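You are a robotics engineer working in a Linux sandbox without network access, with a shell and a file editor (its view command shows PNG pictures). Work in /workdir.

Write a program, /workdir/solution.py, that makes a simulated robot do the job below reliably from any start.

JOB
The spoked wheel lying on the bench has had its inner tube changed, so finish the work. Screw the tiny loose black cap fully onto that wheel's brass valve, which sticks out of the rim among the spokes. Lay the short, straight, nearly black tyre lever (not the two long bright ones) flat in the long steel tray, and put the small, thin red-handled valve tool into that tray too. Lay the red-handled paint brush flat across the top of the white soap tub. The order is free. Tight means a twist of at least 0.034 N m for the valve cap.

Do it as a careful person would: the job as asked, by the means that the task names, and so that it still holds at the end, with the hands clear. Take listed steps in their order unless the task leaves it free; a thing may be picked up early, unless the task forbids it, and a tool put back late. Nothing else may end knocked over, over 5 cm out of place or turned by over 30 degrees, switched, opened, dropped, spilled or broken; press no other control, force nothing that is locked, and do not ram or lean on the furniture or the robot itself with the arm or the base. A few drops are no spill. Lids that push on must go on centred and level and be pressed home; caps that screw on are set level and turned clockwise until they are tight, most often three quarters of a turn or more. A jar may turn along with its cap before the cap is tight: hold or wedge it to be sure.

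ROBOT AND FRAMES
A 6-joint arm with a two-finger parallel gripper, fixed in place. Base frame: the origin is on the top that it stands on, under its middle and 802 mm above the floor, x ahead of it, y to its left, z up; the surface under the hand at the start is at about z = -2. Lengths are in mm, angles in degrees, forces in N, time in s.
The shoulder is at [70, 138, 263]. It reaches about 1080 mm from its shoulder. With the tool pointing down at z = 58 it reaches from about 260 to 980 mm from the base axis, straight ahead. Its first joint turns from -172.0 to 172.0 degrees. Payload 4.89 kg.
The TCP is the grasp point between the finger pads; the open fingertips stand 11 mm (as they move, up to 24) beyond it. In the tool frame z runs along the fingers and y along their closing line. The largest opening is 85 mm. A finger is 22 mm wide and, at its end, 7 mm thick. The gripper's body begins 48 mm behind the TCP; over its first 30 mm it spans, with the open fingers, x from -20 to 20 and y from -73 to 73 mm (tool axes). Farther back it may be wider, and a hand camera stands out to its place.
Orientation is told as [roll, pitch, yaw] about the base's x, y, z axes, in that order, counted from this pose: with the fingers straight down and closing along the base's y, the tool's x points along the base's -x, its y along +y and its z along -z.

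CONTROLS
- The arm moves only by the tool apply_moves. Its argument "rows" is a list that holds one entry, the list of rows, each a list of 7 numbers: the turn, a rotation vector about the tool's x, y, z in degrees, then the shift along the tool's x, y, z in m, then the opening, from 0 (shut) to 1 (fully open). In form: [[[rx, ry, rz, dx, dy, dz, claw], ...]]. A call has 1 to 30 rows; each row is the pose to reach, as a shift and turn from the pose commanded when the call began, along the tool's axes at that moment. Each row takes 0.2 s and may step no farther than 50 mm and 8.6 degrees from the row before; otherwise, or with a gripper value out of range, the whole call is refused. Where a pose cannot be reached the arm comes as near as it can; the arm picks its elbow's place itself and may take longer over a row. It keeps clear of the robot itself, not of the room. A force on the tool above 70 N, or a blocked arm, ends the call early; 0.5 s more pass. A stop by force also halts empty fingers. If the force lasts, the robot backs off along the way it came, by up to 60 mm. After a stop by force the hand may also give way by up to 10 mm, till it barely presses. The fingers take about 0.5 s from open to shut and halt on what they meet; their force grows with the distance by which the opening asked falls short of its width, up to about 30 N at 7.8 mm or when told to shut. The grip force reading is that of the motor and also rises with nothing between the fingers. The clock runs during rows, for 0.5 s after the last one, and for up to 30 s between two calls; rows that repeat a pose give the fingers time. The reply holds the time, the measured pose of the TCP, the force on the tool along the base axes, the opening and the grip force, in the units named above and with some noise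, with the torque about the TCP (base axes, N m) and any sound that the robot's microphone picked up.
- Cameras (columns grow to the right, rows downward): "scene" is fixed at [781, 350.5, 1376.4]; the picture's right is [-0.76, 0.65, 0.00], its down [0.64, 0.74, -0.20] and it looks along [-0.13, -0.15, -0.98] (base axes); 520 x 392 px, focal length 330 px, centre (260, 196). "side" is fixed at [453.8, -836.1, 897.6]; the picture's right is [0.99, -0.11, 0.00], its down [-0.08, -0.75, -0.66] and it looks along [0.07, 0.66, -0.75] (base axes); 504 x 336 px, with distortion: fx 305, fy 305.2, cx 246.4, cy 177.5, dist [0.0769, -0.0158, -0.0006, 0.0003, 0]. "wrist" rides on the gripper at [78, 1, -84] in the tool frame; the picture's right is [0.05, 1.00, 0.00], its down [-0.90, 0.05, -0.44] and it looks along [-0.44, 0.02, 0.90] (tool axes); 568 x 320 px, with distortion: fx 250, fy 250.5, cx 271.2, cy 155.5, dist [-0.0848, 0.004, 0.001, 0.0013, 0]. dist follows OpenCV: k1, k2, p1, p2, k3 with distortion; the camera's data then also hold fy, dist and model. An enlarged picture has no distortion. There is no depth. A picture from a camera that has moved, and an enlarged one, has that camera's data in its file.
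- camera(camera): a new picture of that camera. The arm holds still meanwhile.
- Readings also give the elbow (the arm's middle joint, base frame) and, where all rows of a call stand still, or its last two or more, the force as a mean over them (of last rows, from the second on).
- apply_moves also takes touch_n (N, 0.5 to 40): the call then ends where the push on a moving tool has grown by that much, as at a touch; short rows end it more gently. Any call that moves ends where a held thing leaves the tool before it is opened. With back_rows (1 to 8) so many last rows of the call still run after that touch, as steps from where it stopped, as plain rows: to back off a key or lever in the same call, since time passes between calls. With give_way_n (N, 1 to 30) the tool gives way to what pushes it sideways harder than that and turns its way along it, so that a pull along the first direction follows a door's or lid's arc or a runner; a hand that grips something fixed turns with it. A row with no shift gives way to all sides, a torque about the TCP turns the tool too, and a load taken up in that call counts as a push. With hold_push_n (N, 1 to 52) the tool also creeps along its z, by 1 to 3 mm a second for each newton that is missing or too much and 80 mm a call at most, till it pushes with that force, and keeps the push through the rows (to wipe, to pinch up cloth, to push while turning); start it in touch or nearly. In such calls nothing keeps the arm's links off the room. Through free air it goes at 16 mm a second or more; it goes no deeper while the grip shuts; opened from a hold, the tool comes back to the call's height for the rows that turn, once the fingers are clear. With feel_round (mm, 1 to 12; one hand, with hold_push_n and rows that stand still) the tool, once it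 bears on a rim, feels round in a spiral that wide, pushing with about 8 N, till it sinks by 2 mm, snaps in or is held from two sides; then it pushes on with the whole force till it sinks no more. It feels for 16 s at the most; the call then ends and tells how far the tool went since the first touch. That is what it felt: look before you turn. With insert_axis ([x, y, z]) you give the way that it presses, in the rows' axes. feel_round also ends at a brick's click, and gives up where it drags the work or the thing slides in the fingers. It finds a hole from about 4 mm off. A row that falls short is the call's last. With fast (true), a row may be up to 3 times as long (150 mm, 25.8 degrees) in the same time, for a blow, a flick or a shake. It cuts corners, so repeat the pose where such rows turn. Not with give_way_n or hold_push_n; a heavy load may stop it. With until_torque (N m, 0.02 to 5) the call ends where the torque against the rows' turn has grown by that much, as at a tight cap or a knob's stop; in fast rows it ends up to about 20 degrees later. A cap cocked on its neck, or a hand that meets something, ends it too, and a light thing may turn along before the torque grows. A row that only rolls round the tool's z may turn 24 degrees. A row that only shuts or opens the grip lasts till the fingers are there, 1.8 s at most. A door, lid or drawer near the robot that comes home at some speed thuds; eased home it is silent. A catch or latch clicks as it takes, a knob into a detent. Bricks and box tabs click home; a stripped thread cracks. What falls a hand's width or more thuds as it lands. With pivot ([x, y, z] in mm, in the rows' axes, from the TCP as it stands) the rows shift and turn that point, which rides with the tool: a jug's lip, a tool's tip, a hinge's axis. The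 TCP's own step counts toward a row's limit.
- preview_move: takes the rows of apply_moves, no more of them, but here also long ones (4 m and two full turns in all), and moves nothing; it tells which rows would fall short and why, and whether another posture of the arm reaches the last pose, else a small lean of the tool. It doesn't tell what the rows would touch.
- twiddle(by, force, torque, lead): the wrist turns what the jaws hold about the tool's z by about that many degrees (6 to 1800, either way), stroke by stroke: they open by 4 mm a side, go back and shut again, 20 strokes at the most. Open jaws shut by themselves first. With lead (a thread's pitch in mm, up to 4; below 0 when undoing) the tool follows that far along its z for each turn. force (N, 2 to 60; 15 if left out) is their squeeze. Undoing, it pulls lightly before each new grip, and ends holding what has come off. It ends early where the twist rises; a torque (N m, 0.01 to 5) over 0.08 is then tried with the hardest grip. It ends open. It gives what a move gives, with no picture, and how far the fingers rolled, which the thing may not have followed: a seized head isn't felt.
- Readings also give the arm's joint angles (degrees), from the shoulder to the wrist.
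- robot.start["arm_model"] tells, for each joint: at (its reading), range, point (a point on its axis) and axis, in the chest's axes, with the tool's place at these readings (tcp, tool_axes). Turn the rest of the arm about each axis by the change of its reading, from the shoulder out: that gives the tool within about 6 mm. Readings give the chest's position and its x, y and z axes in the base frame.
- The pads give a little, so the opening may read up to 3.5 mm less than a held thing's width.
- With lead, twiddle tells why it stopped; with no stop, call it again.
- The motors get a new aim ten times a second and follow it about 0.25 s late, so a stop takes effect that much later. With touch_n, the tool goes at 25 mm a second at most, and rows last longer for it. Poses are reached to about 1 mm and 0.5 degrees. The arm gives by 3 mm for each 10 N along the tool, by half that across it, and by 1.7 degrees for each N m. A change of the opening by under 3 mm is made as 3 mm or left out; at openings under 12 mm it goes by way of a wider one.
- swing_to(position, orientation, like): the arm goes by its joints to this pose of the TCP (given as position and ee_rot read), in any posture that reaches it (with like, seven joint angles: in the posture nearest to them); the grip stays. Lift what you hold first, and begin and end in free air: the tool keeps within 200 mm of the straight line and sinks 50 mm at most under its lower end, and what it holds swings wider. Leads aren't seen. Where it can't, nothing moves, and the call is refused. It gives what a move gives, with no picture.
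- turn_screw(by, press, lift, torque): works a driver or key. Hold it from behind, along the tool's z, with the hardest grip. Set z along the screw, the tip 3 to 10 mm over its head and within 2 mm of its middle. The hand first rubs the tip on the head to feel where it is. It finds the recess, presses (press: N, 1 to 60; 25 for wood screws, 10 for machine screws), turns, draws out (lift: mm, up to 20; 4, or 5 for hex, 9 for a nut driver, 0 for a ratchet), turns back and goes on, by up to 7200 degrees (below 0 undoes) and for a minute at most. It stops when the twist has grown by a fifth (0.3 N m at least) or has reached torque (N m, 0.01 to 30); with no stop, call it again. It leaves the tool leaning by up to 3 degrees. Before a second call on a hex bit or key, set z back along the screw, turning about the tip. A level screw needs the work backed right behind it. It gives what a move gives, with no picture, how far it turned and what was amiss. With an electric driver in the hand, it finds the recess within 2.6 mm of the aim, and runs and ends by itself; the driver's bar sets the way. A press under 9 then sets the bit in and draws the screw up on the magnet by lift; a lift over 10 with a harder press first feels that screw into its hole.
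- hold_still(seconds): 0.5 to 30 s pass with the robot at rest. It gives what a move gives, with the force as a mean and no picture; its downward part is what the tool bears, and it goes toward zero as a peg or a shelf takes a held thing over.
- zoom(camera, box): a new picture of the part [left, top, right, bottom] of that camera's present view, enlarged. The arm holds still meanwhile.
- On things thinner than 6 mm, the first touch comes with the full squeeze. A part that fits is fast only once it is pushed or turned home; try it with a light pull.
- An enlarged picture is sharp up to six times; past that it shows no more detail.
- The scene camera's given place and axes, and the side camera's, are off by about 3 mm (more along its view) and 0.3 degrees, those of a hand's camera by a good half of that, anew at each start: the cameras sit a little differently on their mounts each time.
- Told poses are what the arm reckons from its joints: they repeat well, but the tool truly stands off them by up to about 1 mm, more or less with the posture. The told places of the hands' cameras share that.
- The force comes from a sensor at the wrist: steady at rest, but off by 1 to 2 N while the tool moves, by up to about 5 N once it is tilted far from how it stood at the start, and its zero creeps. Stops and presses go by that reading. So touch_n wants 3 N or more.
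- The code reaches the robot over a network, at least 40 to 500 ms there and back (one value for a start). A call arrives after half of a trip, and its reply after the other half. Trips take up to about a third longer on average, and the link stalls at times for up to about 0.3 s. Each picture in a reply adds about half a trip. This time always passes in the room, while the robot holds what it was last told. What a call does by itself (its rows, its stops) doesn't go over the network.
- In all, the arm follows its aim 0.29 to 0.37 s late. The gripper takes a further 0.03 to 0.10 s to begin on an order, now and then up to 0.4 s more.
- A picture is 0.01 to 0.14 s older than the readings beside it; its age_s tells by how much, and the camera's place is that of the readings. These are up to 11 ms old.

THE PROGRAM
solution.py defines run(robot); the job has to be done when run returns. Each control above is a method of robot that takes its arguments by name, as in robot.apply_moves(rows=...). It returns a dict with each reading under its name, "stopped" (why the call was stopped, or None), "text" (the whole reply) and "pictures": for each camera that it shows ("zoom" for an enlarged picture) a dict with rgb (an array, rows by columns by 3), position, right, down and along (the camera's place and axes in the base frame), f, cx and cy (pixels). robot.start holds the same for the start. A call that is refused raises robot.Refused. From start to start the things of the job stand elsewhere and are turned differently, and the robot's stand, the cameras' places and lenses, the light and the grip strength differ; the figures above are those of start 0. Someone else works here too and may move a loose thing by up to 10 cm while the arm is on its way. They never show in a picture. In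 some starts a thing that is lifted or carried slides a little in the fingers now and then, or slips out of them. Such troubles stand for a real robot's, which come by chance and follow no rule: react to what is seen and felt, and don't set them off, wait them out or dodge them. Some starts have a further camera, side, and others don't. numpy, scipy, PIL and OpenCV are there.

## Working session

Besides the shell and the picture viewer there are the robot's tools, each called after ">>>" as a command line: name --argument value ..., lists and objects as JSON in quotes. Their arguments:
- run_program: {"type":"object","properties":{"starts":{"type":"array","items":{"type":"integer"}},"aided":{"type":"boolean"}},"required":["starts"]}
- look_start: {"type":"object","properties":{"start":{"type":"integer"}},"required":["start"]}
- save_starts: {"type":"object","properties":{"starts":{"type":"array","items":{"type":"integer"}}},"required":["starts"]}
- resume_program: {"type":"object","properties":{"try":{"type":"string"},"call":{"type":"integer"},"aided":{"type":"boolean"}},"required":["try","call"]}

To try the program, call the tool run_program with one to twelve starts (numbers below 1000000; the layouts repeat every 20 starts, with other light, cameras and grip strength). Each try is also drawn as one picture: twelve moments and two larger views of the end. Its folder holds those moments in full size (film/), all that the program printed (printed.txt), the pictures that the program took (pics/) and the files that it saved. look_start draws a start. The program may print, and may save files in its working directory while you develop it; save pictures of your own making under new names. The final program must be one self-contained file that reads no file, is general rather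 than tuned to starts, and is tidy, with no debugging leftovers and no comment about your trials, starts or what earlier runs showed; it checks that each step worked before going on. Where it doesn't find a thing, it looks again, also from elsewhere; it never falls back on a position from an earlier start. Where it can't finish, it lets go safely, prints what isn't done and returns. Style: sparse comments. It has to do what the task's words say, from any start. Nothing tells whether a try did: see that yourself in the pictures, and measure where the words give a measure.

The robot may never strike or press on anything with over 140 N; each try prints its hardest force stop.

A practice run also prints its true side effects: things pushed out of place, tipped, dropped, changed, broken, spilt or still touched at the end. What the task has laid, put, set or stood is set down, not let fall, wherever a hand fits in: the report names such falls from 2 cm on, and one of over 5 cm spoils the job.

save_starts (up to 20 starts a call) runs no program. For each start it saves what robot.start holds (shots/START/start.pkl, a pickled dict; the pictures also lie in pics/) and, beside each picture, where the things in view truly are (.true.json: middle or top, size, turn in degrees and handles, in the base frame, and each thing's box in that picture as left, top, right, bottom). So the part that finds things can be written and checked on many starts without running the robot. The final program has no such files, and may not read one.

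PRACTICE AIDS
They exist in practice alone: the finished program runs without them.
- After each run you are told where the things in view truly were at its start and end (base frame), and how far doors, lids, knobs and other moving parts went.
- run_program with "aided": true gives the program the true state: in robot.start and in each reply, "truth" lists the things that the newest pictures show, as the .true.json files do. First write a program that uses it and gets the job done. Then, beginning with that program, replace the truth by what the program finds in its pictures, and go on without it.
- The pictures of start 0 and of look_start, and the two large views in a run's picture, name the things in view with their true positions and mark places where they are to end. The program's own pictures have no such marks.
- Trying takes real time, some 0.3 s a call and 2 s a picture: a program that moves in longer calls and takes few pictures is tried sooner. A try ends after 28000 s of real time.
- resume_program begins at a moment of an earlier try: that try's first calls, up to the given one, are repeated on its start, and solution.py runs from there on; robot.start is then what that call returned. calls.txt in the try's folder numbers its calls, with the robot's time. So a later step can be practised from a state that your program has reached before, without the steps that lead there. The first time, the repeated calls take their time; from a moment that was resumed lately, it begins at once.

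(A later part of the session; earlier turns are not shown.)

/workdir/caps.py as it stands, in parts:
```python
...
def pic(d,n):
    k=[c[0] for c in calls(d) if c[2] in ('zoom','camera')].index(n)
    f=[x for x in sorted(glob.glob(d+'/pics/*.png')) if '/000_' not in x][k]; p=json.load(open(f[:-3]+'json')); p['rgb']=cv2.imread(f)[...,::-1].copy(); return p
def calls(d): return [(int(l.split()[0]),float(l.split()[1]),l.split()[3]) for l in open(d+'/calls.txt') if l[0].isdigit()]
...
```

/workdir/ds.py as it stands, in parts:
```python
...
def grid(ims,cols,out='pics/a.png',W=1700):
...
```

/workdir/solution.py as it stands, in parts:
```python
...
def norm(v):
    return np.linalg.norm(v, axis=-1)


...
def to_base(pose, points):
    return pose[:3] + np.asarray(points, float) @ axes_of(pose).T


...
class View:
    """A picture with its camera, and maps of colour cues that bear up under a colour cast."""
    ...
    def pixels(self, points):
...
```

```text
truly, at the start (base frame, mm): worn tyre lever middle [631.0, -46.0, 108.0], turned 42.0 degrees; steel tray top [1041.0, 94.0, -3.0], turned 31.0 degrees; rear wheel middle [483.0, -181.0, 68.0], turned 42.0 degrees; red valve tool middle [855.0, -108.0, -1.0], turned 129.0 degrees; long steel tray middle [1041.0, 94.0, 18.0], turned 31.0 degrees; soap brush middle [889.0, 338.0, 2.0], turned 42.0 degrees; tyre soap tub middle [493.0, 247.0, 11.0], turned 58.0 degrees; second length of the rear tyre bead middle [539.0, 45.0, 91.0], turned to -0.0 degrees (shut 0.0, open 85.0); third length of the rear tyre bead middle [448.0, 49.0, 91.0], turned to -0.0 degrees (shut 0.0, open 85.0); sprocket nut middle [485.0, -142.0, 121.0], turned 42.0 degrees; first length of the rear tyre bead middle [621.0, 6.0, 91.0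], turned to -0.0 degrees (shut 0.0, open 85.0); fourth length of the rear tyre bead middle [363.0, 18.0, 91.0], turned to -0.0 degrees (shut 0.0, open 85.0); sprocket nut middle [522.0, -183.0, 121.0], turned 42.0 degrees; sprocket nut middle [444.0, -179.0, 121.0], turned 42.0 degrees; rear sprocket middle [483.0, -181.0, 113.0], turned 42.0 degrees; sprocket nut middle [481.0, -220.0, 121.0], turned 42.0 degrees
truly, at the end (base frame, mm): worn tyre lever middle [981.0, 86.0, 8.0], turned 32.0 degrees; steel tray top [1041.0, 94.0, -3.0], turned 31.0 degrees; rear wheel middle [483.0, -181.0, 68.0], turned 42.0 degrees; red valve tool middle [972.0, 49.0, 9.0], turned -148.0 degrees; long steel tray middle [1041.0, 94.0, 18.0], turned 31.0 degrees; soap brush middle [489.0, 250.0, 36.0], turned -32.0 degrees; tyre soap tub middle [493.0, 247.0, 11.0], turned 58.0 degrees; cordless impact wrench middle [521.0, 410.0, 137.0], turned 50.0 degrees; impact socket middle [586.0, 487.0, 196.0], turned to -0.0 degrees (shut 0.0, open 360.0); third length of the rear tyre bead middle [448.0, 49.0, 91.0], turned to -0.0 degrees (shut 0.0, open 85.0); second length of the rear tyre bead middle [539.0, 45.0, 91.0], turned to -0.0 degrees (shut 0.0, open 85.0); fourth length of the rear tyre bead middle [363.0, 18.0, 91.0], turned to -0.0 degrees (shut 0.0, open 85.0); first length of the rear tyre bead middle [621.0, 6.0, 91.0], turned to -0.0 degrees (shut 0.0, open 85.0); battery pack middle [515.0, 402.0, 20.0], turned 50.0 degrees; fifth length of the rear tyre bead middle [296.0, -43.0, 91.0], turned to -0.0 degrees (shut 0.0, open 85.0)
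truly, parts that move: second length of the rear tyre bead turns from 0 (shut) to 85 (open) degrees: -0 at the start, -0 to -0 on the way, -0 at the end; third length of the rear tyre bead turns from 0 (shut) to 85 (open) degrees: -0 at the start, -0 to -0 on the way, -0 at the end; first length of the rear tyre bead turns from 0 (shut) to 85 (open) degrees: -0 at the start, -0 to -0 on the way, -0 at the end; fourth length of the rear tyre bead turns from 0 (shut) to 85 (open) degrees: -0 at the start, -0 to -0 on the way, -0 at the end; eighth length of the rear tyre bead turns from 0 (shut) to 85 (open) degrees: -0 at the start, -0 to -0 on the way, -0 at the end; ninth length of the rear tyre bead turns from 0 (shut) to 85 (open) degrees: -0 at the start, -0 to -0 on the way, -0 at the end; seventh length of the rear tyre bead turns from 0 (shut) to 85 (open) degrees: -0 at the start, -0 to -0 on the way, -0 at the end; tenth length of the rear tyre bead turns from 0 (shut) to 85 (open) degrees: -0 at the start, -0 to -0 on the way, -0 at the end
All done.

start 146: the program ran to its end; ended at 449 s after 192 calls; force stops 0; side effects: none; picture: runs/029_start146/film.png
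truly, at the start (base frame, mm): worn tyre lever middle [599.0, 21.0, 104.0], turned 46.0 degrees; steel tray top [1025.0, 270.0, -5.0], turned 47.0 degrees; rear wheel middle [459.0, -123.0, 64.0], turned 46.0 degrees; red valve tool middle [807.0, -168.0, -3.0], turned -17.0 degrees; long steel tray middle [1025.0, 270.0, 16.0], turned 47.0 degrees; soap brush middle [737.0, 325.0, 0.0], turned -100.0 degrees; tyre soap tub middle [524.0, 389.0, 9.0], turned 132.0 degrees; impact wrench direction switch middle [434.0, 482.0, 159.0], slid to 0.0 (shut 0.0, open 8.0); impact socket middle [519.0, 546.0, 194.0], turned to -0.0 degrees (shut 0.0, open 360.0); cordless impact wrench middle [437.0, 488.0, 135.0], turned 35.0 degrees; second length of the rear tyre bead middle [501.0, 106.0, 88.0], turned to -0.0 degrees (shut 0.0, open 85.0); third length of the rear tyre bead middle [411.0, 104.0, 88.0], turned to -0.0 degrees (shut 0.0, open 85.0); first length of the rear tyre bead middle [586.0, 72.0, 88.0], turned to -0.0 degrees (shut 0.0, open 85.0); fourth length of the rear tyre bead middle [327.0, 68.0, 88.0], turned to -0.0 degrees (shut 0.0, open 85.0); sixteenth length of the rear tyre bead middle [651.0, 9.0, 88.0], turned to -0.0 degrees (shut 0.0, open 85.0); battery pack middle [429.0, 483.0, 18.0], turned 35.0 degrees
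truly, at the end (base frame, mm): worn tyre lever middle [970.0, 246.0, 6.0], turned 47.0 degrees; steel tray top [1025.0, 270.0, -5.0], turned 47.0 degrees; rear wheel middle [459.0, -123.0, 64.0], turned 46.0 degrees; red valve tool middle [982.0, 221.0, 7.0], turned 47.0 degrees; long steel tray middle [1025.0, 270.0, 16.0], turned 47.0 degrees; soap brush middle [529.0, 392.0, 34.0], turned -137.0 degrees; tyre soap tub middle [524.0, 389.0, 9.0], turned 132.0 degrees; impact wrench direction switch middle [434.0, 482.0, 159.0], slid to 0.0 (shut 0.0, open 8.0); cordless impact wrench middle [437.0, 488.0, 135.0], turned 35.0 degrees; impact socket middle [519.0, 546.0, 194.0], turned to -0.0 degrees (shut 0.0, open 360.0); third length of the rear tyre bead middle [411.0, 104.0, 88.0], turned to -0.0 degrees (shut 0.0, open 85.0); second length of the rear tyre bead middle [501.0, 106.0, 88.0], turned to -0.0 degrees (shut 0.0, open 85.0); fourth length of the rear tyre bead middle [327.0, 68.0, 88.0], turned to -0.0 degrees (shut 0.0, open 85.0); first length of the rear tyre bead middle [586.0, 72.0, 88.0], turned to -0.0 degrees (shut 0.0, open 85.0); battery pack middle [429.0, 483.0, 18.0], turned 35.0 degrees; fifth length of the rear tyre bead middle [264.0, 3.0, 88.0], turned to -0.0 degrees (shut 0.0, open 85.0)
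truly, parts that move: impact wrench direction switch slides from 0 (shut) to 8 (open) mm: 0 at the start, 0 to 0 on the way, 0 at the end; impact socket turns from 0 (shut) to 360 (open) degrees: -0 at the start, -0 to -0 on the way, -0 at the end; second length of the rear tyre bead turns from 0 (shut) to 85 (open) degrees: -0 at the start, -0 to -0 on the way, -0 at the end; third length of the rear tyre bead turns from 0 (shut) to 85 (open) degrees: -0 at the start, -0 to -0 on the way, -0 at the end; first length of the rear tyre bead turns from 0 (shut) to 85 (open) degrees: -0 at the start, -0 to -0 on the way, -0 at the end; fourth length of the rear tyre bead turns from 0 (shut) to 85 (open) degrees: -0 at the start, -0 to -0 on the way, -0 at the end; sixteenth length of the rear tyre bead turns from 0 (shut) to 85 (open) degrees: -0 at the start, -0 to -0 on the way, -0 at the end; ninth length of the rear tyre bead turns from 0 (shut) to 85 (open) degrees: -0 at the start, -0 to -0 on the way, -0 at the end
Trouble: the valve tool slipped out of the fingers.
All done.

start 147: the program ran to its end; ended at 396 s after 172 calls; force stops 0; side effects: none; picture: runs/029_start147/film.png
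truly, at the start (base frame, mm): worn tyre lever middle [452.0, 379.0, 108.0], turned 86.0 degrees; steel tray top [711.0, 718.0, -2.0], turned 113.0 degrees; rear wheel middle [438.0, 179.0, 68.0], turned 86.0 degrees; red valve tool middle [594.0, 499.0, 0.0], turned 159.0 degrees; long steel tray middle [711.0, 718.0, 19.0], turned 113.0 degrees; soap brush middle [377.0, 868.0, 2.0], turned 91.0 degrees; tyre soap tub middle [149.0, 581.0, 11.0], turned -95.0 degrees; sprocket nut middle [468.0, 204.0, 121.0], turned 86.0 degrees; sprocket nut middle [464.0, 149.0, 121.0], turned 86.0 degrees; sprocket nut middle [413.0, 208.0, 121.0], turned 86.0 degrees; rear sprocket middle [438.0, 179.0, 114.0], turned 86.0 degrees; sprocket nut middle [409.0, 153.0, 121.0], turned 86.0 degrees; fourteenth length of the rear tyre bead middle [640.0, 295.0, 91.0], turned to -0.0 degrees (shut 0.0, open 85.0); fifteenth length of the rear tyre bead middle [580.0, 363.0, 91.0], turned to -0.0 degrees (shut 0.0, open 85.0); thirteenth length of the rear tyre bead middle [669.0, 209.0, 91.0], turned to -0.0 degrees (shut 0.0, open 85.0); sixteenth length of the rear tyre bead middle [499.0, 403.0, 91.0], turned to -0.0 degrees (shut 0.0, open 85.0)
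truly, at the end (base frame, mm): worn tyre lever middle [710.0, 649.0, 9.0], turned -69.0 degrees; steel tray top [711.0, 718.0, -2.0], turned 113.0 degrees; rear wheel middle [438.0, 179.0, 68.0], turned 86.0 degrees; red valve tool middle [751.0, 628.0, 10.0], turned -77.0 degrees; long steel tray middle [711.0, 718.0, 19.0], turned 113.0 degrees; soap brush middle [148.0, 575.0, 36.0], turned 85.0 degrees; tyre soap tub middle [149.0, 582.0, 11.0], turned -95.0 degrees; impact wrench direction switch middle [7.0, 531.0, 161.0], slid to 0.0 (shut 0.0, open 8.0); cordless impact wrench middle [3.0, 537.0, 138.0], turned 99.0 degrees; impact wrench trigger middle [-1.0, 561.0, 149.0], slid to -0.0 (shut 0.0, open 7.0); impact socket middle [-13.0, 636.0, 196.0], turned to -0.0 degrees (shut 0.0, open 360.0); third length of the rear tyre bead middle [254.0, 321.0, 91.0], turned to -0.0 degrees (shut 0.0, open 85.0); second length of the rear tyre bead middle [322.0, 380.0, 91.0], turned to -0.0 degrees (shut 0.0, open 85.0); fourth length of the rear tyre bead middle [213.0, 239.0, 91.0], turned to -0.0 degrees (shut 0.0, open 85.0); battery pack middle [4.0, 527.0, 21.0], turned 99.0 degrees; first length of the rear tyre bead middle [408.0, 409.0, 91.0], turned to -0.0 degrees (shut 0.0, open 85.0)
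truly, parts that move: fourteenth length of the rear tyre bead turns from 0 (shut) to 85 (open) degrees: -0 at the start, -0 to -0 on the way, -0 at the end; fifteenth length of the rear tyre bead turns from 0 (shut) to 85 (open) degrees: -0 at the start, -0 to -0 on the way, -0 at the end; thirteenth length of the rear tyre bead turns from 0 (shut) to 85 (open) degrees: -0 at the start, -0 to -0 on the way, -0 at the end; sixteenth length of the rear tyre bead turns from 0 (shut) to 85 (open) degrees: -0 at the start, -0 to -0 on the way, -0 at the end; ninth length of the rear tyre bead turns from 0 (shut) to 85 (open) degrees: -0 at the start, -0 to -0 on the way, -0 at the end; eighth length of the rear tyre bead turns from 0 (shut) to 85 (open) degrees: -0 at the start, -0 to -0 on the way, -0 at the end; tenth length of the rear tyre bead turns from 0 (shut) to 85 (open) degrees: -0 at the start, -0 to -0 on the way, -0 at the end; seventh length of the rear tyre bead turns from 0 (shut) to 85 (open) degrees: -0 at the start, -0 to -0 on the way, -0 at the end
All done.

start 148: the program ran to its end; ended at 405 s after 170 calls; force stops 0; side effects: none; picture: runs/029_start148/film.png
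truly, at the start (base frame, mm): worn tyre lever middle [452.0, 129.0, 105.0], turned 92.0 degrees; steel tray top [623.0, 518.0, -6.0], turned 87.0 degrees; rear wheel middle [457.0, -71.0, 65.0], turned 92.0 degrees; red valve tool middle [637.0, 193.0, -4.0], turned 92.0 degrees; long steel tray middle [623.0, 518.0, 15.0], turned 87.0 degrees; soap brush middle [321.0, 410.0, -1.0], turned -71.0 degrees; tyre soap tub middle [148.0, 359.0, 8.0], turned 106.0 degrees; sprocket nut middle [484.0, -43.0, 117.0], turned 92.0 degrees; sprocket nut middle [485.0, -98.0, 117.0], turned 92.0 degrees; rear sprocket middle [457.0, -71.0, 110.0], turned 92.0 degrees; sprocket nut middle [429.0, -44.0, 117.0], turned 92.0 degrees; sprocket nut middle [430.0, -100.0, 117.0], turned 92.0 degrees; thirteenth length of the rear tyre bead middle [684.0, -20.0, 88.0], turned to -0.0 degrees (shut 0.0, open 85.0); fourteenth length of the rear tyre bead middle [647.0, 63.0, 88.0], turned to -0.0 degrees (shut 0.0, open 85.0); twelfth length of the rear tyre bead middle [686.0, -110.0, 88.0], turned to -0.0 degrees (shut 0.0, open 85.0); fifteenth length of the rear tyre bead middle [581.0, 126.0, 88.0], turned to -0.0 degrees (shut 0.0, open 85.0)
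truly, at the end (base frame, mm): worn tyre lever middle [602.0, 578.0, 10.0], turned -93.0 degrees; steel tray top [623.0, 518.0, -6.0], turned 87.0 degrees; rear wheel middle [457.0, -71.0, 65.0], turned 92.0 degrees; red valve tool middle [622.0, 451.0, 6.0], turned 87.0 degrees; long steel tray middle [623.0, 518.0, 15.0], turned 87.0 degrees; soap brush middle [147.0, 355.0, 33.0], turned 75.0 degrees; tyre soap tub middle [148.0, 359.0, 8.0], turned 106.0 degrees; impact socket middle [-38.0, 420.0, 193.0], turned to -0.0 degrees (shut 0.0, open 360.0); impact wrench direction switch middle [25.0, 334.0, 158.0], slid to 0.0 (shut 0.0, open 8.0); cordless impact wrench middle [18.0, 337.0, 134.0], turned 124.0 degrees; battery pack middle [21.0, 517.0, 63.0], turned 92.0 degrees; air chuck middle [35.0, 716.0, 147.0], turned 92.0 degrees; battery charger middle [46.0, 518.0, 13.0], turned 92.0 degrees; battery charger plug middle [-99.0, 584.0, 100.0], turned 92.0 degrees; battery pack middle [24.0, 328.0, 17.0], turned 124.0 degrees; new inner tube middle [346.0, 546.0, 10.0]
truly, parts that move: thirteenth length of the rear tyre bead turns from 0 (shut) to 85 (open) degrees: -0 at the start, -0 to -0 on the way, -0 at the end; fourteenth length of the rear tyre bead turns from 0 (shut) to 85 (open) degrees: -0 at the start, -0 to -0 on the way, -0 at the end; twelfth length of the rear tyre bead turns from 0 (shut) to 85 (open) degrees: -0 at the start, -0 to -0 on the way, -0 at the end; fifteenth length of the rear tyre bead turns from 0 (shut) to 85 (open) degrees: -0 at the start, -0 to -0 on the way, -0 at the end; seventh length of the rear tyre bead turns from 0 (shut) to 85 (open) degrees: -0 at the start, -0 to -0 on the way, -0 at the end; eighth length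 of the rear tyre bead turns from 0 (shut) to 85 (open) degrees: -0 at the start, -0 to -0 on the way, -0 at the end; sixth length of the rear tyre bead turns from 0 (shut) to 85 (open) degrees: -0 at the start, -0 to -0 on the way, -0 at the end; ninth length of the rear tyre bead turns from 0 (shut) to 85 (open) degrees: -0 at the start, -0 to -0 on the way, -0 at the end
All done.

start 150: the program ran to its end; ended at 415 s after 166 calls; force stops 0; side effects: none; picture: runs/029_start150/film.png
truly, at the start (base frame, mm): worn tyre lever middle [464.0, 200.0, 113.0], turned 86.0 degrees; steel tray top [728.0, 687.0, 3.0], turned 82.0 degrees; rear wheel middle [450.0, 0.0, 73.0], turned 86.0 degrees; red valve tool middle [723.0, 277.0, 5.0], turned -73.0 degrees; long steel tray middle [728.0, 687.0, 24.0], turned 82.0 degrees; soap brush middle [361.0, 558.0, 8.0], turned 95.0 degrees; tyre soap tub middle [175.0, 384.0, 17.0], turned -25.0 degrees; twelfth length of the rear tyre bead middle [675.0, -61.0, 96.0], turned to -0.0 degrees (shut 0.0, open 85.0); thirteenth length of the rear tyre bead middle [681.0, 30.0, 96.0], turned to -0.0 degrees (shut 0.0, open 85.0); eleventh length of the rear tyre bead middle [634.0, -142.0, 96.0], turned to -0.0 degrees (shut 0.0, open 85.0); rear sprocket middle [450.0, 0.0, 118.0], turned 86.0 degrees; fourteenth length of the rear tyre bead middle [652.0, 116.0, 96.0], turned to -0.0 degrees (shut 0.0, open 85.0); tenth length of the rear tyre bead middle [566.0, -202.0, 96.0], turned to -0.0 degrees (shut 0.0, open 85.0); fifteenth length of the rear tyre bead middle [592.0, 184.0, 96.0], turned to -0.0 degrees (shut 0.0, open 85.0); ninth length of the rear tyre bead middle [480.0, -231.0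, 96.0], turned to -0.0 degrees (shut 0.0, open 85.0); sixteenth length of the rear tyre bead middle [511.0, 225.0, 96.0], turned to -0.0 degrees (shut 0.0, open 85.0)
truly, at the end (base frame, mm): worn tyre lever middle [697.0, 659.0, 15.0], turned 81.0 degrees; steel tray top [728.0, 687.0, 3.0], turned 82.0 degrees; rear wheel middle [450.0, 0.0, 73.0], turned 86.0 degrees; red valve tool middle [719.0, 622.0, 15.0], turned 92.0 degrees; long steel tray middle [728.0, 687.0, 24.0], turned 82.0 degrees; soap brush middle [171.0, 379.0, 42.0], turned 65.0 degrees; tyre soap tub middle [175.0, 384.0, 17.0], turned -25.0 degrees; impact wrench direction switch middle [-10.0, 383.0, 167.0], slid to 0.0 (shut 0.0, open 8.0); cordless impact wrench middle [-17.0, 383.0, 143.0], turned 144.0 degrees; impact socket middle [-99.0, 442.0, 202.0], turned to -0.0 degrees (shut 0.0, open 360.0); battery pack middle [72.0, 627.0, 72.0], turned 86.0 degrees; battery charger middle [97.0, 626.0, 22.0], turned 86.0 degrees; battery pack middle [-9.0, 377.0, 26.0], turned 144.0 degrees; second length of the rear tyre bead middle [334.0, 202.0, 96.0], turned to -0.0 degrees (shut 0.0, open 85.0); battery charger plug middle [-41.0, 705.0, 109.0], turned 86.0 degrees; air chuck middle [106.0, 824.0, 156.0], turned 86.0 degrees
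truly, parts that move: twelfth length of the rear tyre bead turns from 0 (shut) to 85 (open) degrees: -0 at the start, -0 to -0 on the way, -0 at the end; thirteenth length of the rear tyre bead turns from 0 (shut) to 85 (open) degrees: -0 at the start, -0 to -0 on the way, -0 at the end; eleventh length of the rear tyre bead turns from 0 (shut) to 85 (open) degrees: -0 at the start, -0 to -0 on the way, -0 at the end; fourteenth length of the rear tyre bead turns from 0 (shut) to 85 (open) degrees: -0 at the start, -0 to -0 on the way, -0 at the end; tenth length of the rear tyre bead turns from 0 (shut) to 85 (open) degrees: -0 at the start, -0 to -0 on the way, -0 at the end; fifteenth length of the rear tyre bead turns from 0 (shut) to 85 (open) degrees: -0 at the start, -0 to -0 on the way, -0 at the end; ninth length of the rear tyre bead turns from 0 (shut) to 85 (open) degrees: -0 at the start, -0 to -0 on the way, -0 at the end; sixteenth length of the rear tyre bead turns from 0 (shut) to 85 (open) degrees: -0 at the start, -0 to -0 on the way, -0 at the end
All done.

start 152: the program ran to its end; ended at 506 s after 208 calls; force stops 0; side effects: none; picture: runs/029_start152/film.png
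truly, at the start (base frame, mm): worn tyre lever middle [486.0, 396.0, 108.0], turned 86.0 degrees; steel tray top [680.0, 780.0, -1.0], turned 77.0 degrees; rear wheel middle [471.0, 196.0, 68.0], turned 86.0 degrees; red valve tool middle [681.0, 489.0, 1.0], turned 177.0 degrees; long steel tray middle [680.0, 780.0, 20.0], turned 77.0 degrees; soap brush middle [410.0, 853.0, 3.0], turned 86.0 degrees; tyre soap tub middle [192.0, 515.0, 12.0], turned 96.0 degrees; first length of the rear tyre bead middle [442.0, 427.0, 91.0], turned to -0.0 degrees (shut 0.0, open 85.0); sixteenth length of the rear tyre bead middle [533.0, 420.0, 91.0], turned to -0.0 degrees (shut 0.0, open 85.0); second length of the rear tyre bead middle [356.0, 399.0, 91.0], turned to -0.0 degrees (shut 0.0, open 85.0); sprocket nut middle [445.0, 226.0, 121.0], turned 86.0 degrees; sprocket nut middle [500.0, 222.0, 121.0], turned 86.0 degrees; fifteenth length of the rear tyre bead middle [614.0, 379.0, 91.0], turned to -0.0 degrees (shut 0.0, open 85.0); rear sprocket middle [471.0, 196.0, 113.0], turned 86.0 degrees; third length of the rear tyre bead middle [287.0, 340.0, 91.0], turned to -0.0 degrees (shut 0.0, open 85.0); sprocket nut middle [441.0, 171.0, 121.0], turned 86.0 degrees
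truly, at the end (base frame, mm): worn tyre lever middle [644.0, 727.0, 10.0], turned 77.0 degrees; steel tray top [680.0, 780.0, -1.0], turned 77.0 degrees; rear wheel middle [470.0, 196.0, 68.0], turned 86.0 degrees; red valve tool middle [665.0, 700.0, 11.0], turned -103.0 degrees; long steel tray middle [680.0, 780.0, 20.0], turned 77.0 degrees; soap brush middle [195.0, 508.0, 37.0], turned 95.0 degrees; tyre soap tub middle [192.0, 515.0, 12.0], turned 96.0 degrees; cordless impact wrench middle [7.0, 596.0, 139.0], turned 112.0 degrees; third length of the rear tyre bead middle [287.0, 340.0, 91.0], turned to -0.0 degrees (shut 0.0, open 85.0); impact socket middle [-32.0, 690.0, 197.0], turned to -0.0 degrees (shut 0.0, open 360.0); second length of the rear tyre bead middle [356.0, 399.0, 91.0], turned to -0.0 degrees (shut 0.0, open 85.0); fourth length of the rear tyre bead middle [246.0, 259.0, 91.0], turned to -0.0 degrees (shut 0.0, open 85.0); first length of the rear tyre bead middle [442.0, 427.0, 91.0], turned to -0.0 degrees (shut 0.0, open 85.0); battery pack middle [11.0, 587.0, 22.0], turned 112.0 degrees; fifth length of the rear tyre bead middle [240.0, 168.0, 91.0], turned to -0.0 degrees (shut 0.0, open 85.0)
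truly, parts that move: first length of the rear tyre bead turns from 0 (shut) to 85 (open) degrees: -0 at the start, -0 to -0 on the way, -0 at the end; sixteenth length of the rear tyre bead turns from 0 (shut) to 85 (open) degrees: -0 at the start, -0 to -0 on the way, -0 at the end; second length of the rear tyre bead turns from 0 (shut) to 85 (open) degrees: -0 at the start, -0 to -0 on the way, -0 at the end; fifteenth length of the rear tyre bead turns from 0 (shut) to 85 (open) degrees: -0 at the start, -0 to -0 on the way, -0 at the end; third length of the rear tyre bead turns from 0 (shut) to 85 (open) degrees: -0 at the start, -0 to -0 on the way, -0 at the end; ninth length of the rear tyre bead turns from 0 (shut) to 85 (open) degrees: -0 at the start, -0 to -0 on the way, -0 at the end; eighth length of the rear tyre bead turns from 0 (shut) to 85 (open) degrees: -0 at the start, -0 to -0 on the way, -0 at the end; tenth length of the rear tyre bead turns from 0 (shut) to 85 (open) degrees: -0 at the start, -0 to -0 on the way, -0 at the end
Trouble: the fingers missed the valve tool.
All done.

start 154: the program ran to its end; ended at 438 s after 188 calls; force stops 0; side effects: none; picture: runs/029_start154/film.png
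truly, at the start (base frame, mm): worn tyre lever middle [462.0, 350.0, 112.0], turned 89.0 degrees; steel tray top [637.0, 735.0, 4.0], turned 83.0 degrees; rear wheel middle [459.0, 149.0, 72.0], turned 89.0 degrees; red valve tool middle [672.0, 444.0, 6.0], turned -175.0 degrees; long steel tray middle [637.0, 735.0, 25.0], turned 83.0 degrees; soap brush middle [357.0, 800.0, 8.0], turned 89.0 degrees; tyre soap tub middle [144.0, 451.0, 17.0], turned 107.0 degrees; twelfth length of the rear tyre bead middle [686.0, 101.0, 96.0], turned to -0.0 degrees (shut 0.0, open 85.0); sprocket nut middle [486.0, 121.0, 125.0], turned 89.0 degrees; eleventh length of the rear tyre bead middle [651.0, 17.0, 96.0], turned to -0.0 degrees (shut 0.0, open 85.0); sprocket nut middle [487.0, 176.0, 125.0], turned 89.0 degrees; thirteenth length of the rear tyre bead middle [688.0, 191.0, 96.0], turned to -0.0 degrees (shut 0.0, open 85.0); rear sprocket middle [459.0, 149.0, 118.0], turned 89.0 degrees; tenth length of the rear tyre bead middle [586.0, -46.0, 96.0], turned to -0.0 degrees (shut 0.0, open 85.0); sprocket nut middle [431.0, 122.0, 125.0], turned 89.0 degrees; sprocket nut middle [432.0, 177.0, 125.0], turned 89.0 degrees
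truly, at the end (base frame, mm): worn tyre lever middle [610.0, 709.0, 16.0], turned 83.0 degrees; steel tray top [637.0, 735.0, 4.0], turned 83.0 degrees; rear wheel middle [459.0, 149.0, 72.0], turned 89.0 degrees; red valve tool middle [632.0, 653.0, 16.0], turned -98.0 degrees; long steel tray middle [637.0, 735.0, 25.0], turned 83.0 degrees; soap brush middle [146.0, 446.0, 42.0], turned 107.0 degrees; tyre soap tub middle [144.0, 451.0, 17.0], turned 107.0 degrees; impact wrench direction switch middle [12.0, 577.0, 167.0], slid to 0.0 (shut 0.0, open 8.0); cordless impact wrench middle [11.0, 584.0, 144.0], turned 64.0 degrees; impact socket middle [55.0, 675.0, 202.0], turned to -0.0 degrees (shut 0.0, open 360.0); impact wrench trigger middle [21.0, 606.0, 155.0], slid to -0.0 (shut 0.0, open 7.0); third length of the rear tyre bead middle [267.0, 281.0, 96.0], turned to -0.0 degrees (shut 0.0, open 85.0); second length of the rear tyre bead middle [332.0, 344.0, 96.0], turned to -0.0 degrees (shut 0.0, open 85.0); battery pack middle [6.0, 575.0, 27.0], turned 64.0 degrees; fourth length of the rear tyre bead middle [231.0, 197.0, 96.0], turned to -0.0 degrees (shut 0.0, open 85.0); first length of the rear tyre bead middle [416.0, 378.0, 96.0], turned to -0.0 degrees (shut 0.0, open 85.0)
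truly, parts that move: twelfth length of the rear tyre bead turns from 0 (shut) to 85 (open) degrees: -0 at the start, -0 to -0 on the way, -0 at the end; eleventh length of the rear tyre bead turns from 0 (shut) to 85 (open) degrees: -0 at the start, -0 to -0 on the way, -0 at the end; thirteenth length of the rear tyre bead turns from 0 (shut) to 85 (open) degrees: -0 at the start, -0 to -0 on the way, -0 at the end; tenth length of the rear tyre bead turns from 0 (shut) to 85 (open) degrees: -0 at the start, -0 to -0 on the way, -0 at the end; eighth length of the rear tyre bead turns from 0 (shut) to 85 (open) degrees: -0 at the start, -0 to -0 on the way, -0 at the end; ninth length of the rear tyre bead turns from 0 (shut) to 85 (open) degrees: -0 at the start, -0 to -0 on the way, -0 at the end; seventh length of the rear tyre bead turns from 0 (shut) to 85 (open) degrees: -0 at the start, -0 to -0 on the way, -0 at the end; sixth length of the rear tyre bead turns from 0 (shut) to 85 (open) degrees: -0 at the start, -0 to -0 on the way, -0 at the end
Trouble: the brush slipped out of the fingers.
All done.

start 155: the program ran to its end; ended at 445 s after 193 calls; force stops 0; side effects: none; picture: runs/029_start155/film.png
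truly, at the start (base frame, mm): worn tyre lever middle [607.0, -53.0, 106.0], turned 43.0 degrees; steel tray top [1000.0, 49.0, -5.0], turned -137.0 degrees; rear wheel middle [460.0, -188.0, 66.0], turned 43.0 degrees; red valve tool middle [705.0, -73.0, -3.0], turned 61.0 degrees; long steel tray middle [1000.0, 49.0, 16.0], turned -137.0 degrees; soap brush middle [752.0, 194.0, 0.0], turned 64.0 degrees; tyre soap tub middle [242.0, 341.0, 9.0], turned 171.0 degrees; sprocket nut middle [458.0, -227.0, 119.0], turned 43.0 degrees; eleventh length of the rear tyre bead middle [495.0, -418.0, 90.0], turned to -0.0 degrees (shut 0.0, open 85.0); twelfth length of the rear tyre bead middle [581.0, -387.0, 90.0], turned to -0.0 degrees (shut 0.0, open 85.0); sprocket nut middle [499.0, -190.0, 119.0], turned 43.0 degrees; tenth length of the rear tyre bead middle [405.0, -414.0, 90.0], turned to -0.0 degrees (shut 0.0, open 85.0); rear sprocket middle [460.0, -188.0, 112.0], turned 43.0 degrees; sprocket nut middle [421.0, -186.0, 119.0], turned 43.0 degrees; thirteenth length of the rear tyre bead middle [647.0, -325.0, 90.0], turned to -0.0 degrees (shut 0.0, open 85.0); sprocket nut middle [461.0, -149.0, 119.0], turned 43.0 degrees
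truly, at the end (base frame, mm): worn tyre lever middle [970.0, -12.0, 10.0], turned 43.0 degrees; steel tray top [1000.0, 49.0, -5.0], turned -137.0 degrees; rear wheel middle [460.0, -188.0, 66.0], turned 43.0 degrees; red valve tool middle [1045.0, 97.0, 7.0], turned -136.0 degrees; long steel tray middle [1000.0, 49.0, 16.0], turned -137.0 degrees; soap brush middle [244.0, 347.0, 34.0], turned -114.0 degrees; tyre soap tub middle [242.0, 341.0, 9.0], turned 171.0 degrees; impact socket middle [392.0, 473.0, 194.0], turned to -0.0 degrees (shut 0.0, open 360.0); impact wrench direction switch middle [376.0, 368.0, 159.0], slid to 0.0 (shut 0.0, open 8.0); cordless impact wrench middle [374.0, 375.0, 135.0], turned 79.0 degrees; battery pack middle [372.0, 365.0, 18.0], turned 79.0 degrees
truly, parts that move: eleventh length of the rear tyre bead turns from 0 (shut) to 85 (open) degrees: -0 at the start, -0 to -0 on the way, -0 at the end; twelfth length of the rear tyre bead turns from 0 (shut) to 85 (open) degrees: -0 at the start, -0 to -0 on the way, -0 at the end; tenth length of the rear tyre bead turns from 0 (shut) to 85 (open) degrees: -0 at the start, -0 to -0 on the way, -0 at the end; thirteenth length of the rear tyre bead turns from 0 (shut) to 85 (open) degrees: -0 at the start, -0 to -0 on the way, -0 at the end; eighth length of the rear tyre bead turns from 0 (shut) to 85 (open) degrees: -0 at the start, -0 to -0 on the way, -0 at the end; ninth length of the rear tyre bead turns from 0 (shut) to 85 (open) degrees: -0 at the start, -0 to -0 on the way, -0 at the end; seventh length of the rear tyre bead turns from 0 (shut) to 85 (open) degrees: -0 at the start, -0 to -0 on the way, -0 at the end; sixteenth length of the rear tyre bead turns from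 0 (shut) to 85 (open) degrees: -0 at the start, -0 to -0 on the way, -0 at the end
All done.

start 157: the program ran to its end; ended at 371 s after 166 calls; force stops 0; side effects: none; picture: runs/029_start157/film.png
truly, at the start (base frame, mm): worn tyre lever middle [575.0, -12.0, 104.0], turned 48.0 degrees; steel tray top [922.0, 126.0, -5.0], turned -130.0 degrees; rear wheel middle [441.0, -160.0, 64.0], turned 48.0 degrees; red valve tool middle [966.0, 8.0, -3.0], turned -143.0 degrees; long steel tray middle [922.0, 126.0, 16.0], turned -130.0 degrees; soap brush middle [765.0, 304.0, -1.0], turned 29.0 degrees; tyre soap tub middle [473.0, 335.0, 8.0], turned 115.0 degrees; second length of the rear tyre bead middle [475.0, 70.0, 87.0], turned to -0.0 degrees (shut 0.0, open 85.0); third length of the rear tyre bead middle [385.0, 66.0, 87.0], turned to -0.0 degrees (shut 0.0, open 85.0); first length of the rear tyre bead middle [561.0, 39.0, 87.0], turned to -0.0 degrees (shut 0.0, open 85.0); sprocket nut middle [439.0, -121.0, 116.0], turned 48.0 degrees; fourth length of the rear tyre bead middle [303.0, 27.0, 87.0], turned to -0.0 degrees (shut 0.0, open 85.0); sprocket nut middle [480.0, -158.0, 116.0], turned 48.0 degrees; sixteenth length of the rear tyre bead middle [628.0, -22.0, 87.0], turned to -0.0 degrees (shut 0.0, open 85.0); rear sprocket middle [441.0, -160.0, 109.0], turned 48.0 degrees; sprocket nut middle [402.0, -162.0, 116.0], turned 48.0 degrees
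truly, at the end (base frame, mm): worn tyre lever middle [962.0, 135.0, 6.0], turned 50.0 degrees; steel tray top [922.0, 126.0, -5.0], turned -130.0 degrees; rear wheel middle [441.0, -160.0, 64.0], turned 48.0 degrees; red valve tool middle [964.0, 175.0, 7.0], turned -130.0 degrees; long steel tray middle [922.0, 126.0, 16.0], turned -130.0 degrees; soap brush middle [468.0, 332.0, 33.0], turned 26.0 degrees; tyre soap tub middle [473.0, 335.0, 8.0], turned 115.0 degrees; impact wrench direction switch middle [371.0, 420.0, 158.0], slid to 0.0 (shut 0.0, open 8.0); cordless impact wrench middle [369.0, 427.0, 135.0], turned 66.0 degrees; impact wrench trigger middle [379.0, 449.0, 146.0], slid to -0.0 (shut 0.0, open 7.0); impact socket middle [410.0, 519.0, 193.0], turned to -0.0 degrees (shut 0.0, open 360.0); second length of the rear tyre bead middle [475.0, 70.0, 87.0], turned to -0.0 degrees (shut 0.0, open 85.0); third length of the rear tyre bead middle [385.0, 66.0, 87.0], turned to -0.0 degrees (shut 0.0, open 85.0); first length of the rear tyre bead middle [561.0, 39.0, 87.0], turned to -0.0 degrees (shut 0.0, open 85.0); fourth length of the rear tyre bead middle [303.0, 27.0, 87.0], turned to -0.0 degrees (shut 0.0, open 85.0); battery pack middle [365.0, 418.0, 18.0], turned 66.0 degrees
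truly, parts that move: second length of the rear tyre bead turns from 0 (shut) to 85 (open) degrees: -0 at the start, -0 to -0 on the way, -0 at the end; third length of the rear tyre bead turns from 0 (shut) to 85 (open) degrees: -0 at the start, -0 to -0 on the way, -0 at the end; first length of the rear tyre bead turns from 0 (shut) to 85 (open) degrees: -0 at the start, -0 to -0 on the way, -0 at the end; fourth length of the rear tyre bead turns from 0 (shut) to 85 (open) degrees: -0 at the start, -0 to -0 on the way, -0 at the end; sixteenth length of the rear tyre bead turns from 0 (shut) to 85 (open) degrees: -0 at the start, -0 to -0 on the way, -0 at the end; eighth length of the rear tyre bead turns from 0 (shut) to 85 (open) degrees: -0 at the start, -0 to -0 on the way, -0 at the end; ninth length of the rear tyre bead turns from 0 (shut) to 85 (open) degrees: -0 at the start, -0 to -0 on the way, -0 at the end; seventh length of the rear tyre bead turns from 0 (shut) to 85 (open) degrees: -0 at the start, -0 to -0 on the way, -0 at the end
All done.
```

```bash
cd /workdir; cmp solution.py final_v3.py && cmp solution.py runs/029_start157/solution.py && echo same; python - <<'E'
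from caps import *
ims=[]
for d in sorted(glob.glob('runs/029_*')):
    C=calls(d); T=[i for i,c in enumerate(C) if c[2]=='twiddle']
    Z=[c[0] for c in C[T[-1]:] if c[2]=='zoom'][:2]
    print(d[-3:],[round(C[i][1]-C[i-1][1]) for i in T],end='; ')
    im=pic(d,Z[1])['rgb']; h,w=im.shape[:2]; im=cv2.resize(im[h//2-130:h//2+130,w//2-90:w//2+90],(104,150),interpolation=cv2.INTER_AREA)
    tray={140:(1117,190,40),141:(733,806,90),144:(1025,139,-140),145:(1041,94,31),146:(1025,270,47),147:(711,718,113),148:(623,518,87),150:(728,687,82),152:(680,780,77),154:(637,735,83),155:(1000,49,-137),157:(922,126,-130)}[int(d[-3:])]
    u,v=np.meshgrid(np.linspace(-235,235,380),np.linspace(92,-92,150)); G=to_base(np.array([*tray[:2],10,tray[2],0.]),np.stack([u,v,0*u],-1))
    for n in [c[0] for c in C if c[2]=='camera'][::-1]:
        V=View(pic(d,n)); P=V.pixels(G)
        if V.eye[2]<700 and ((P>0)&(P<V.size)).all(-1).mean()>.8 and norm(V.eye[:2]-tray[:2])<260: break
    im=np.hstack([im,cv2.remap(V.rgb,P.astype(np.float32),None,cv2.INTER_LINEAR).astype(np.uint8)]).copy()
    cv2.putText(im,d[-3:],(3,14),0,.5,(0,255,0),1); ims.append(im)
grid(ims,3)
E
```

```text
same
140 [57, 12]; 141 [53, 11]; 144 [55, 12]; 145 [56, 12]; 146 [53, 11]; 147 [56, 12]; 148 [57, 12]; 150 [55, 11]; 152 [54, 11]; 154 [57, 12]; 155 [56, 11]; 157 [54, 11]; 
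```

View /workdir/pics/a.png

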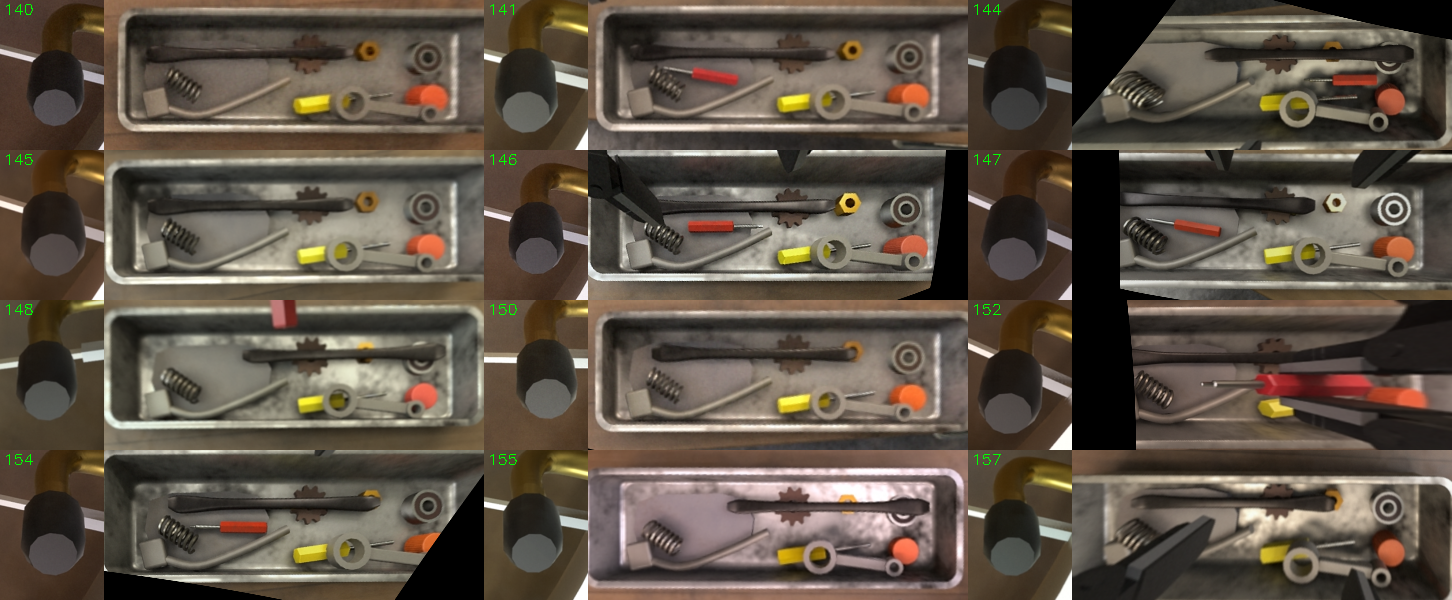

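```bash
cd /workdir && cmp solution.py final_v3.py && echo identical && python3 -m py_compile solution.py && echo compiles && wc -l solution.py && grep -nE "truth|open\(|pickle|imwrite|\.save\(|np\.load|imread" solution.py; ls -d */ | head -30
```

```text
identical
compiles
1475 solution.py
__pycache__/
pics/
runs/
shots/
src/
start0/
```

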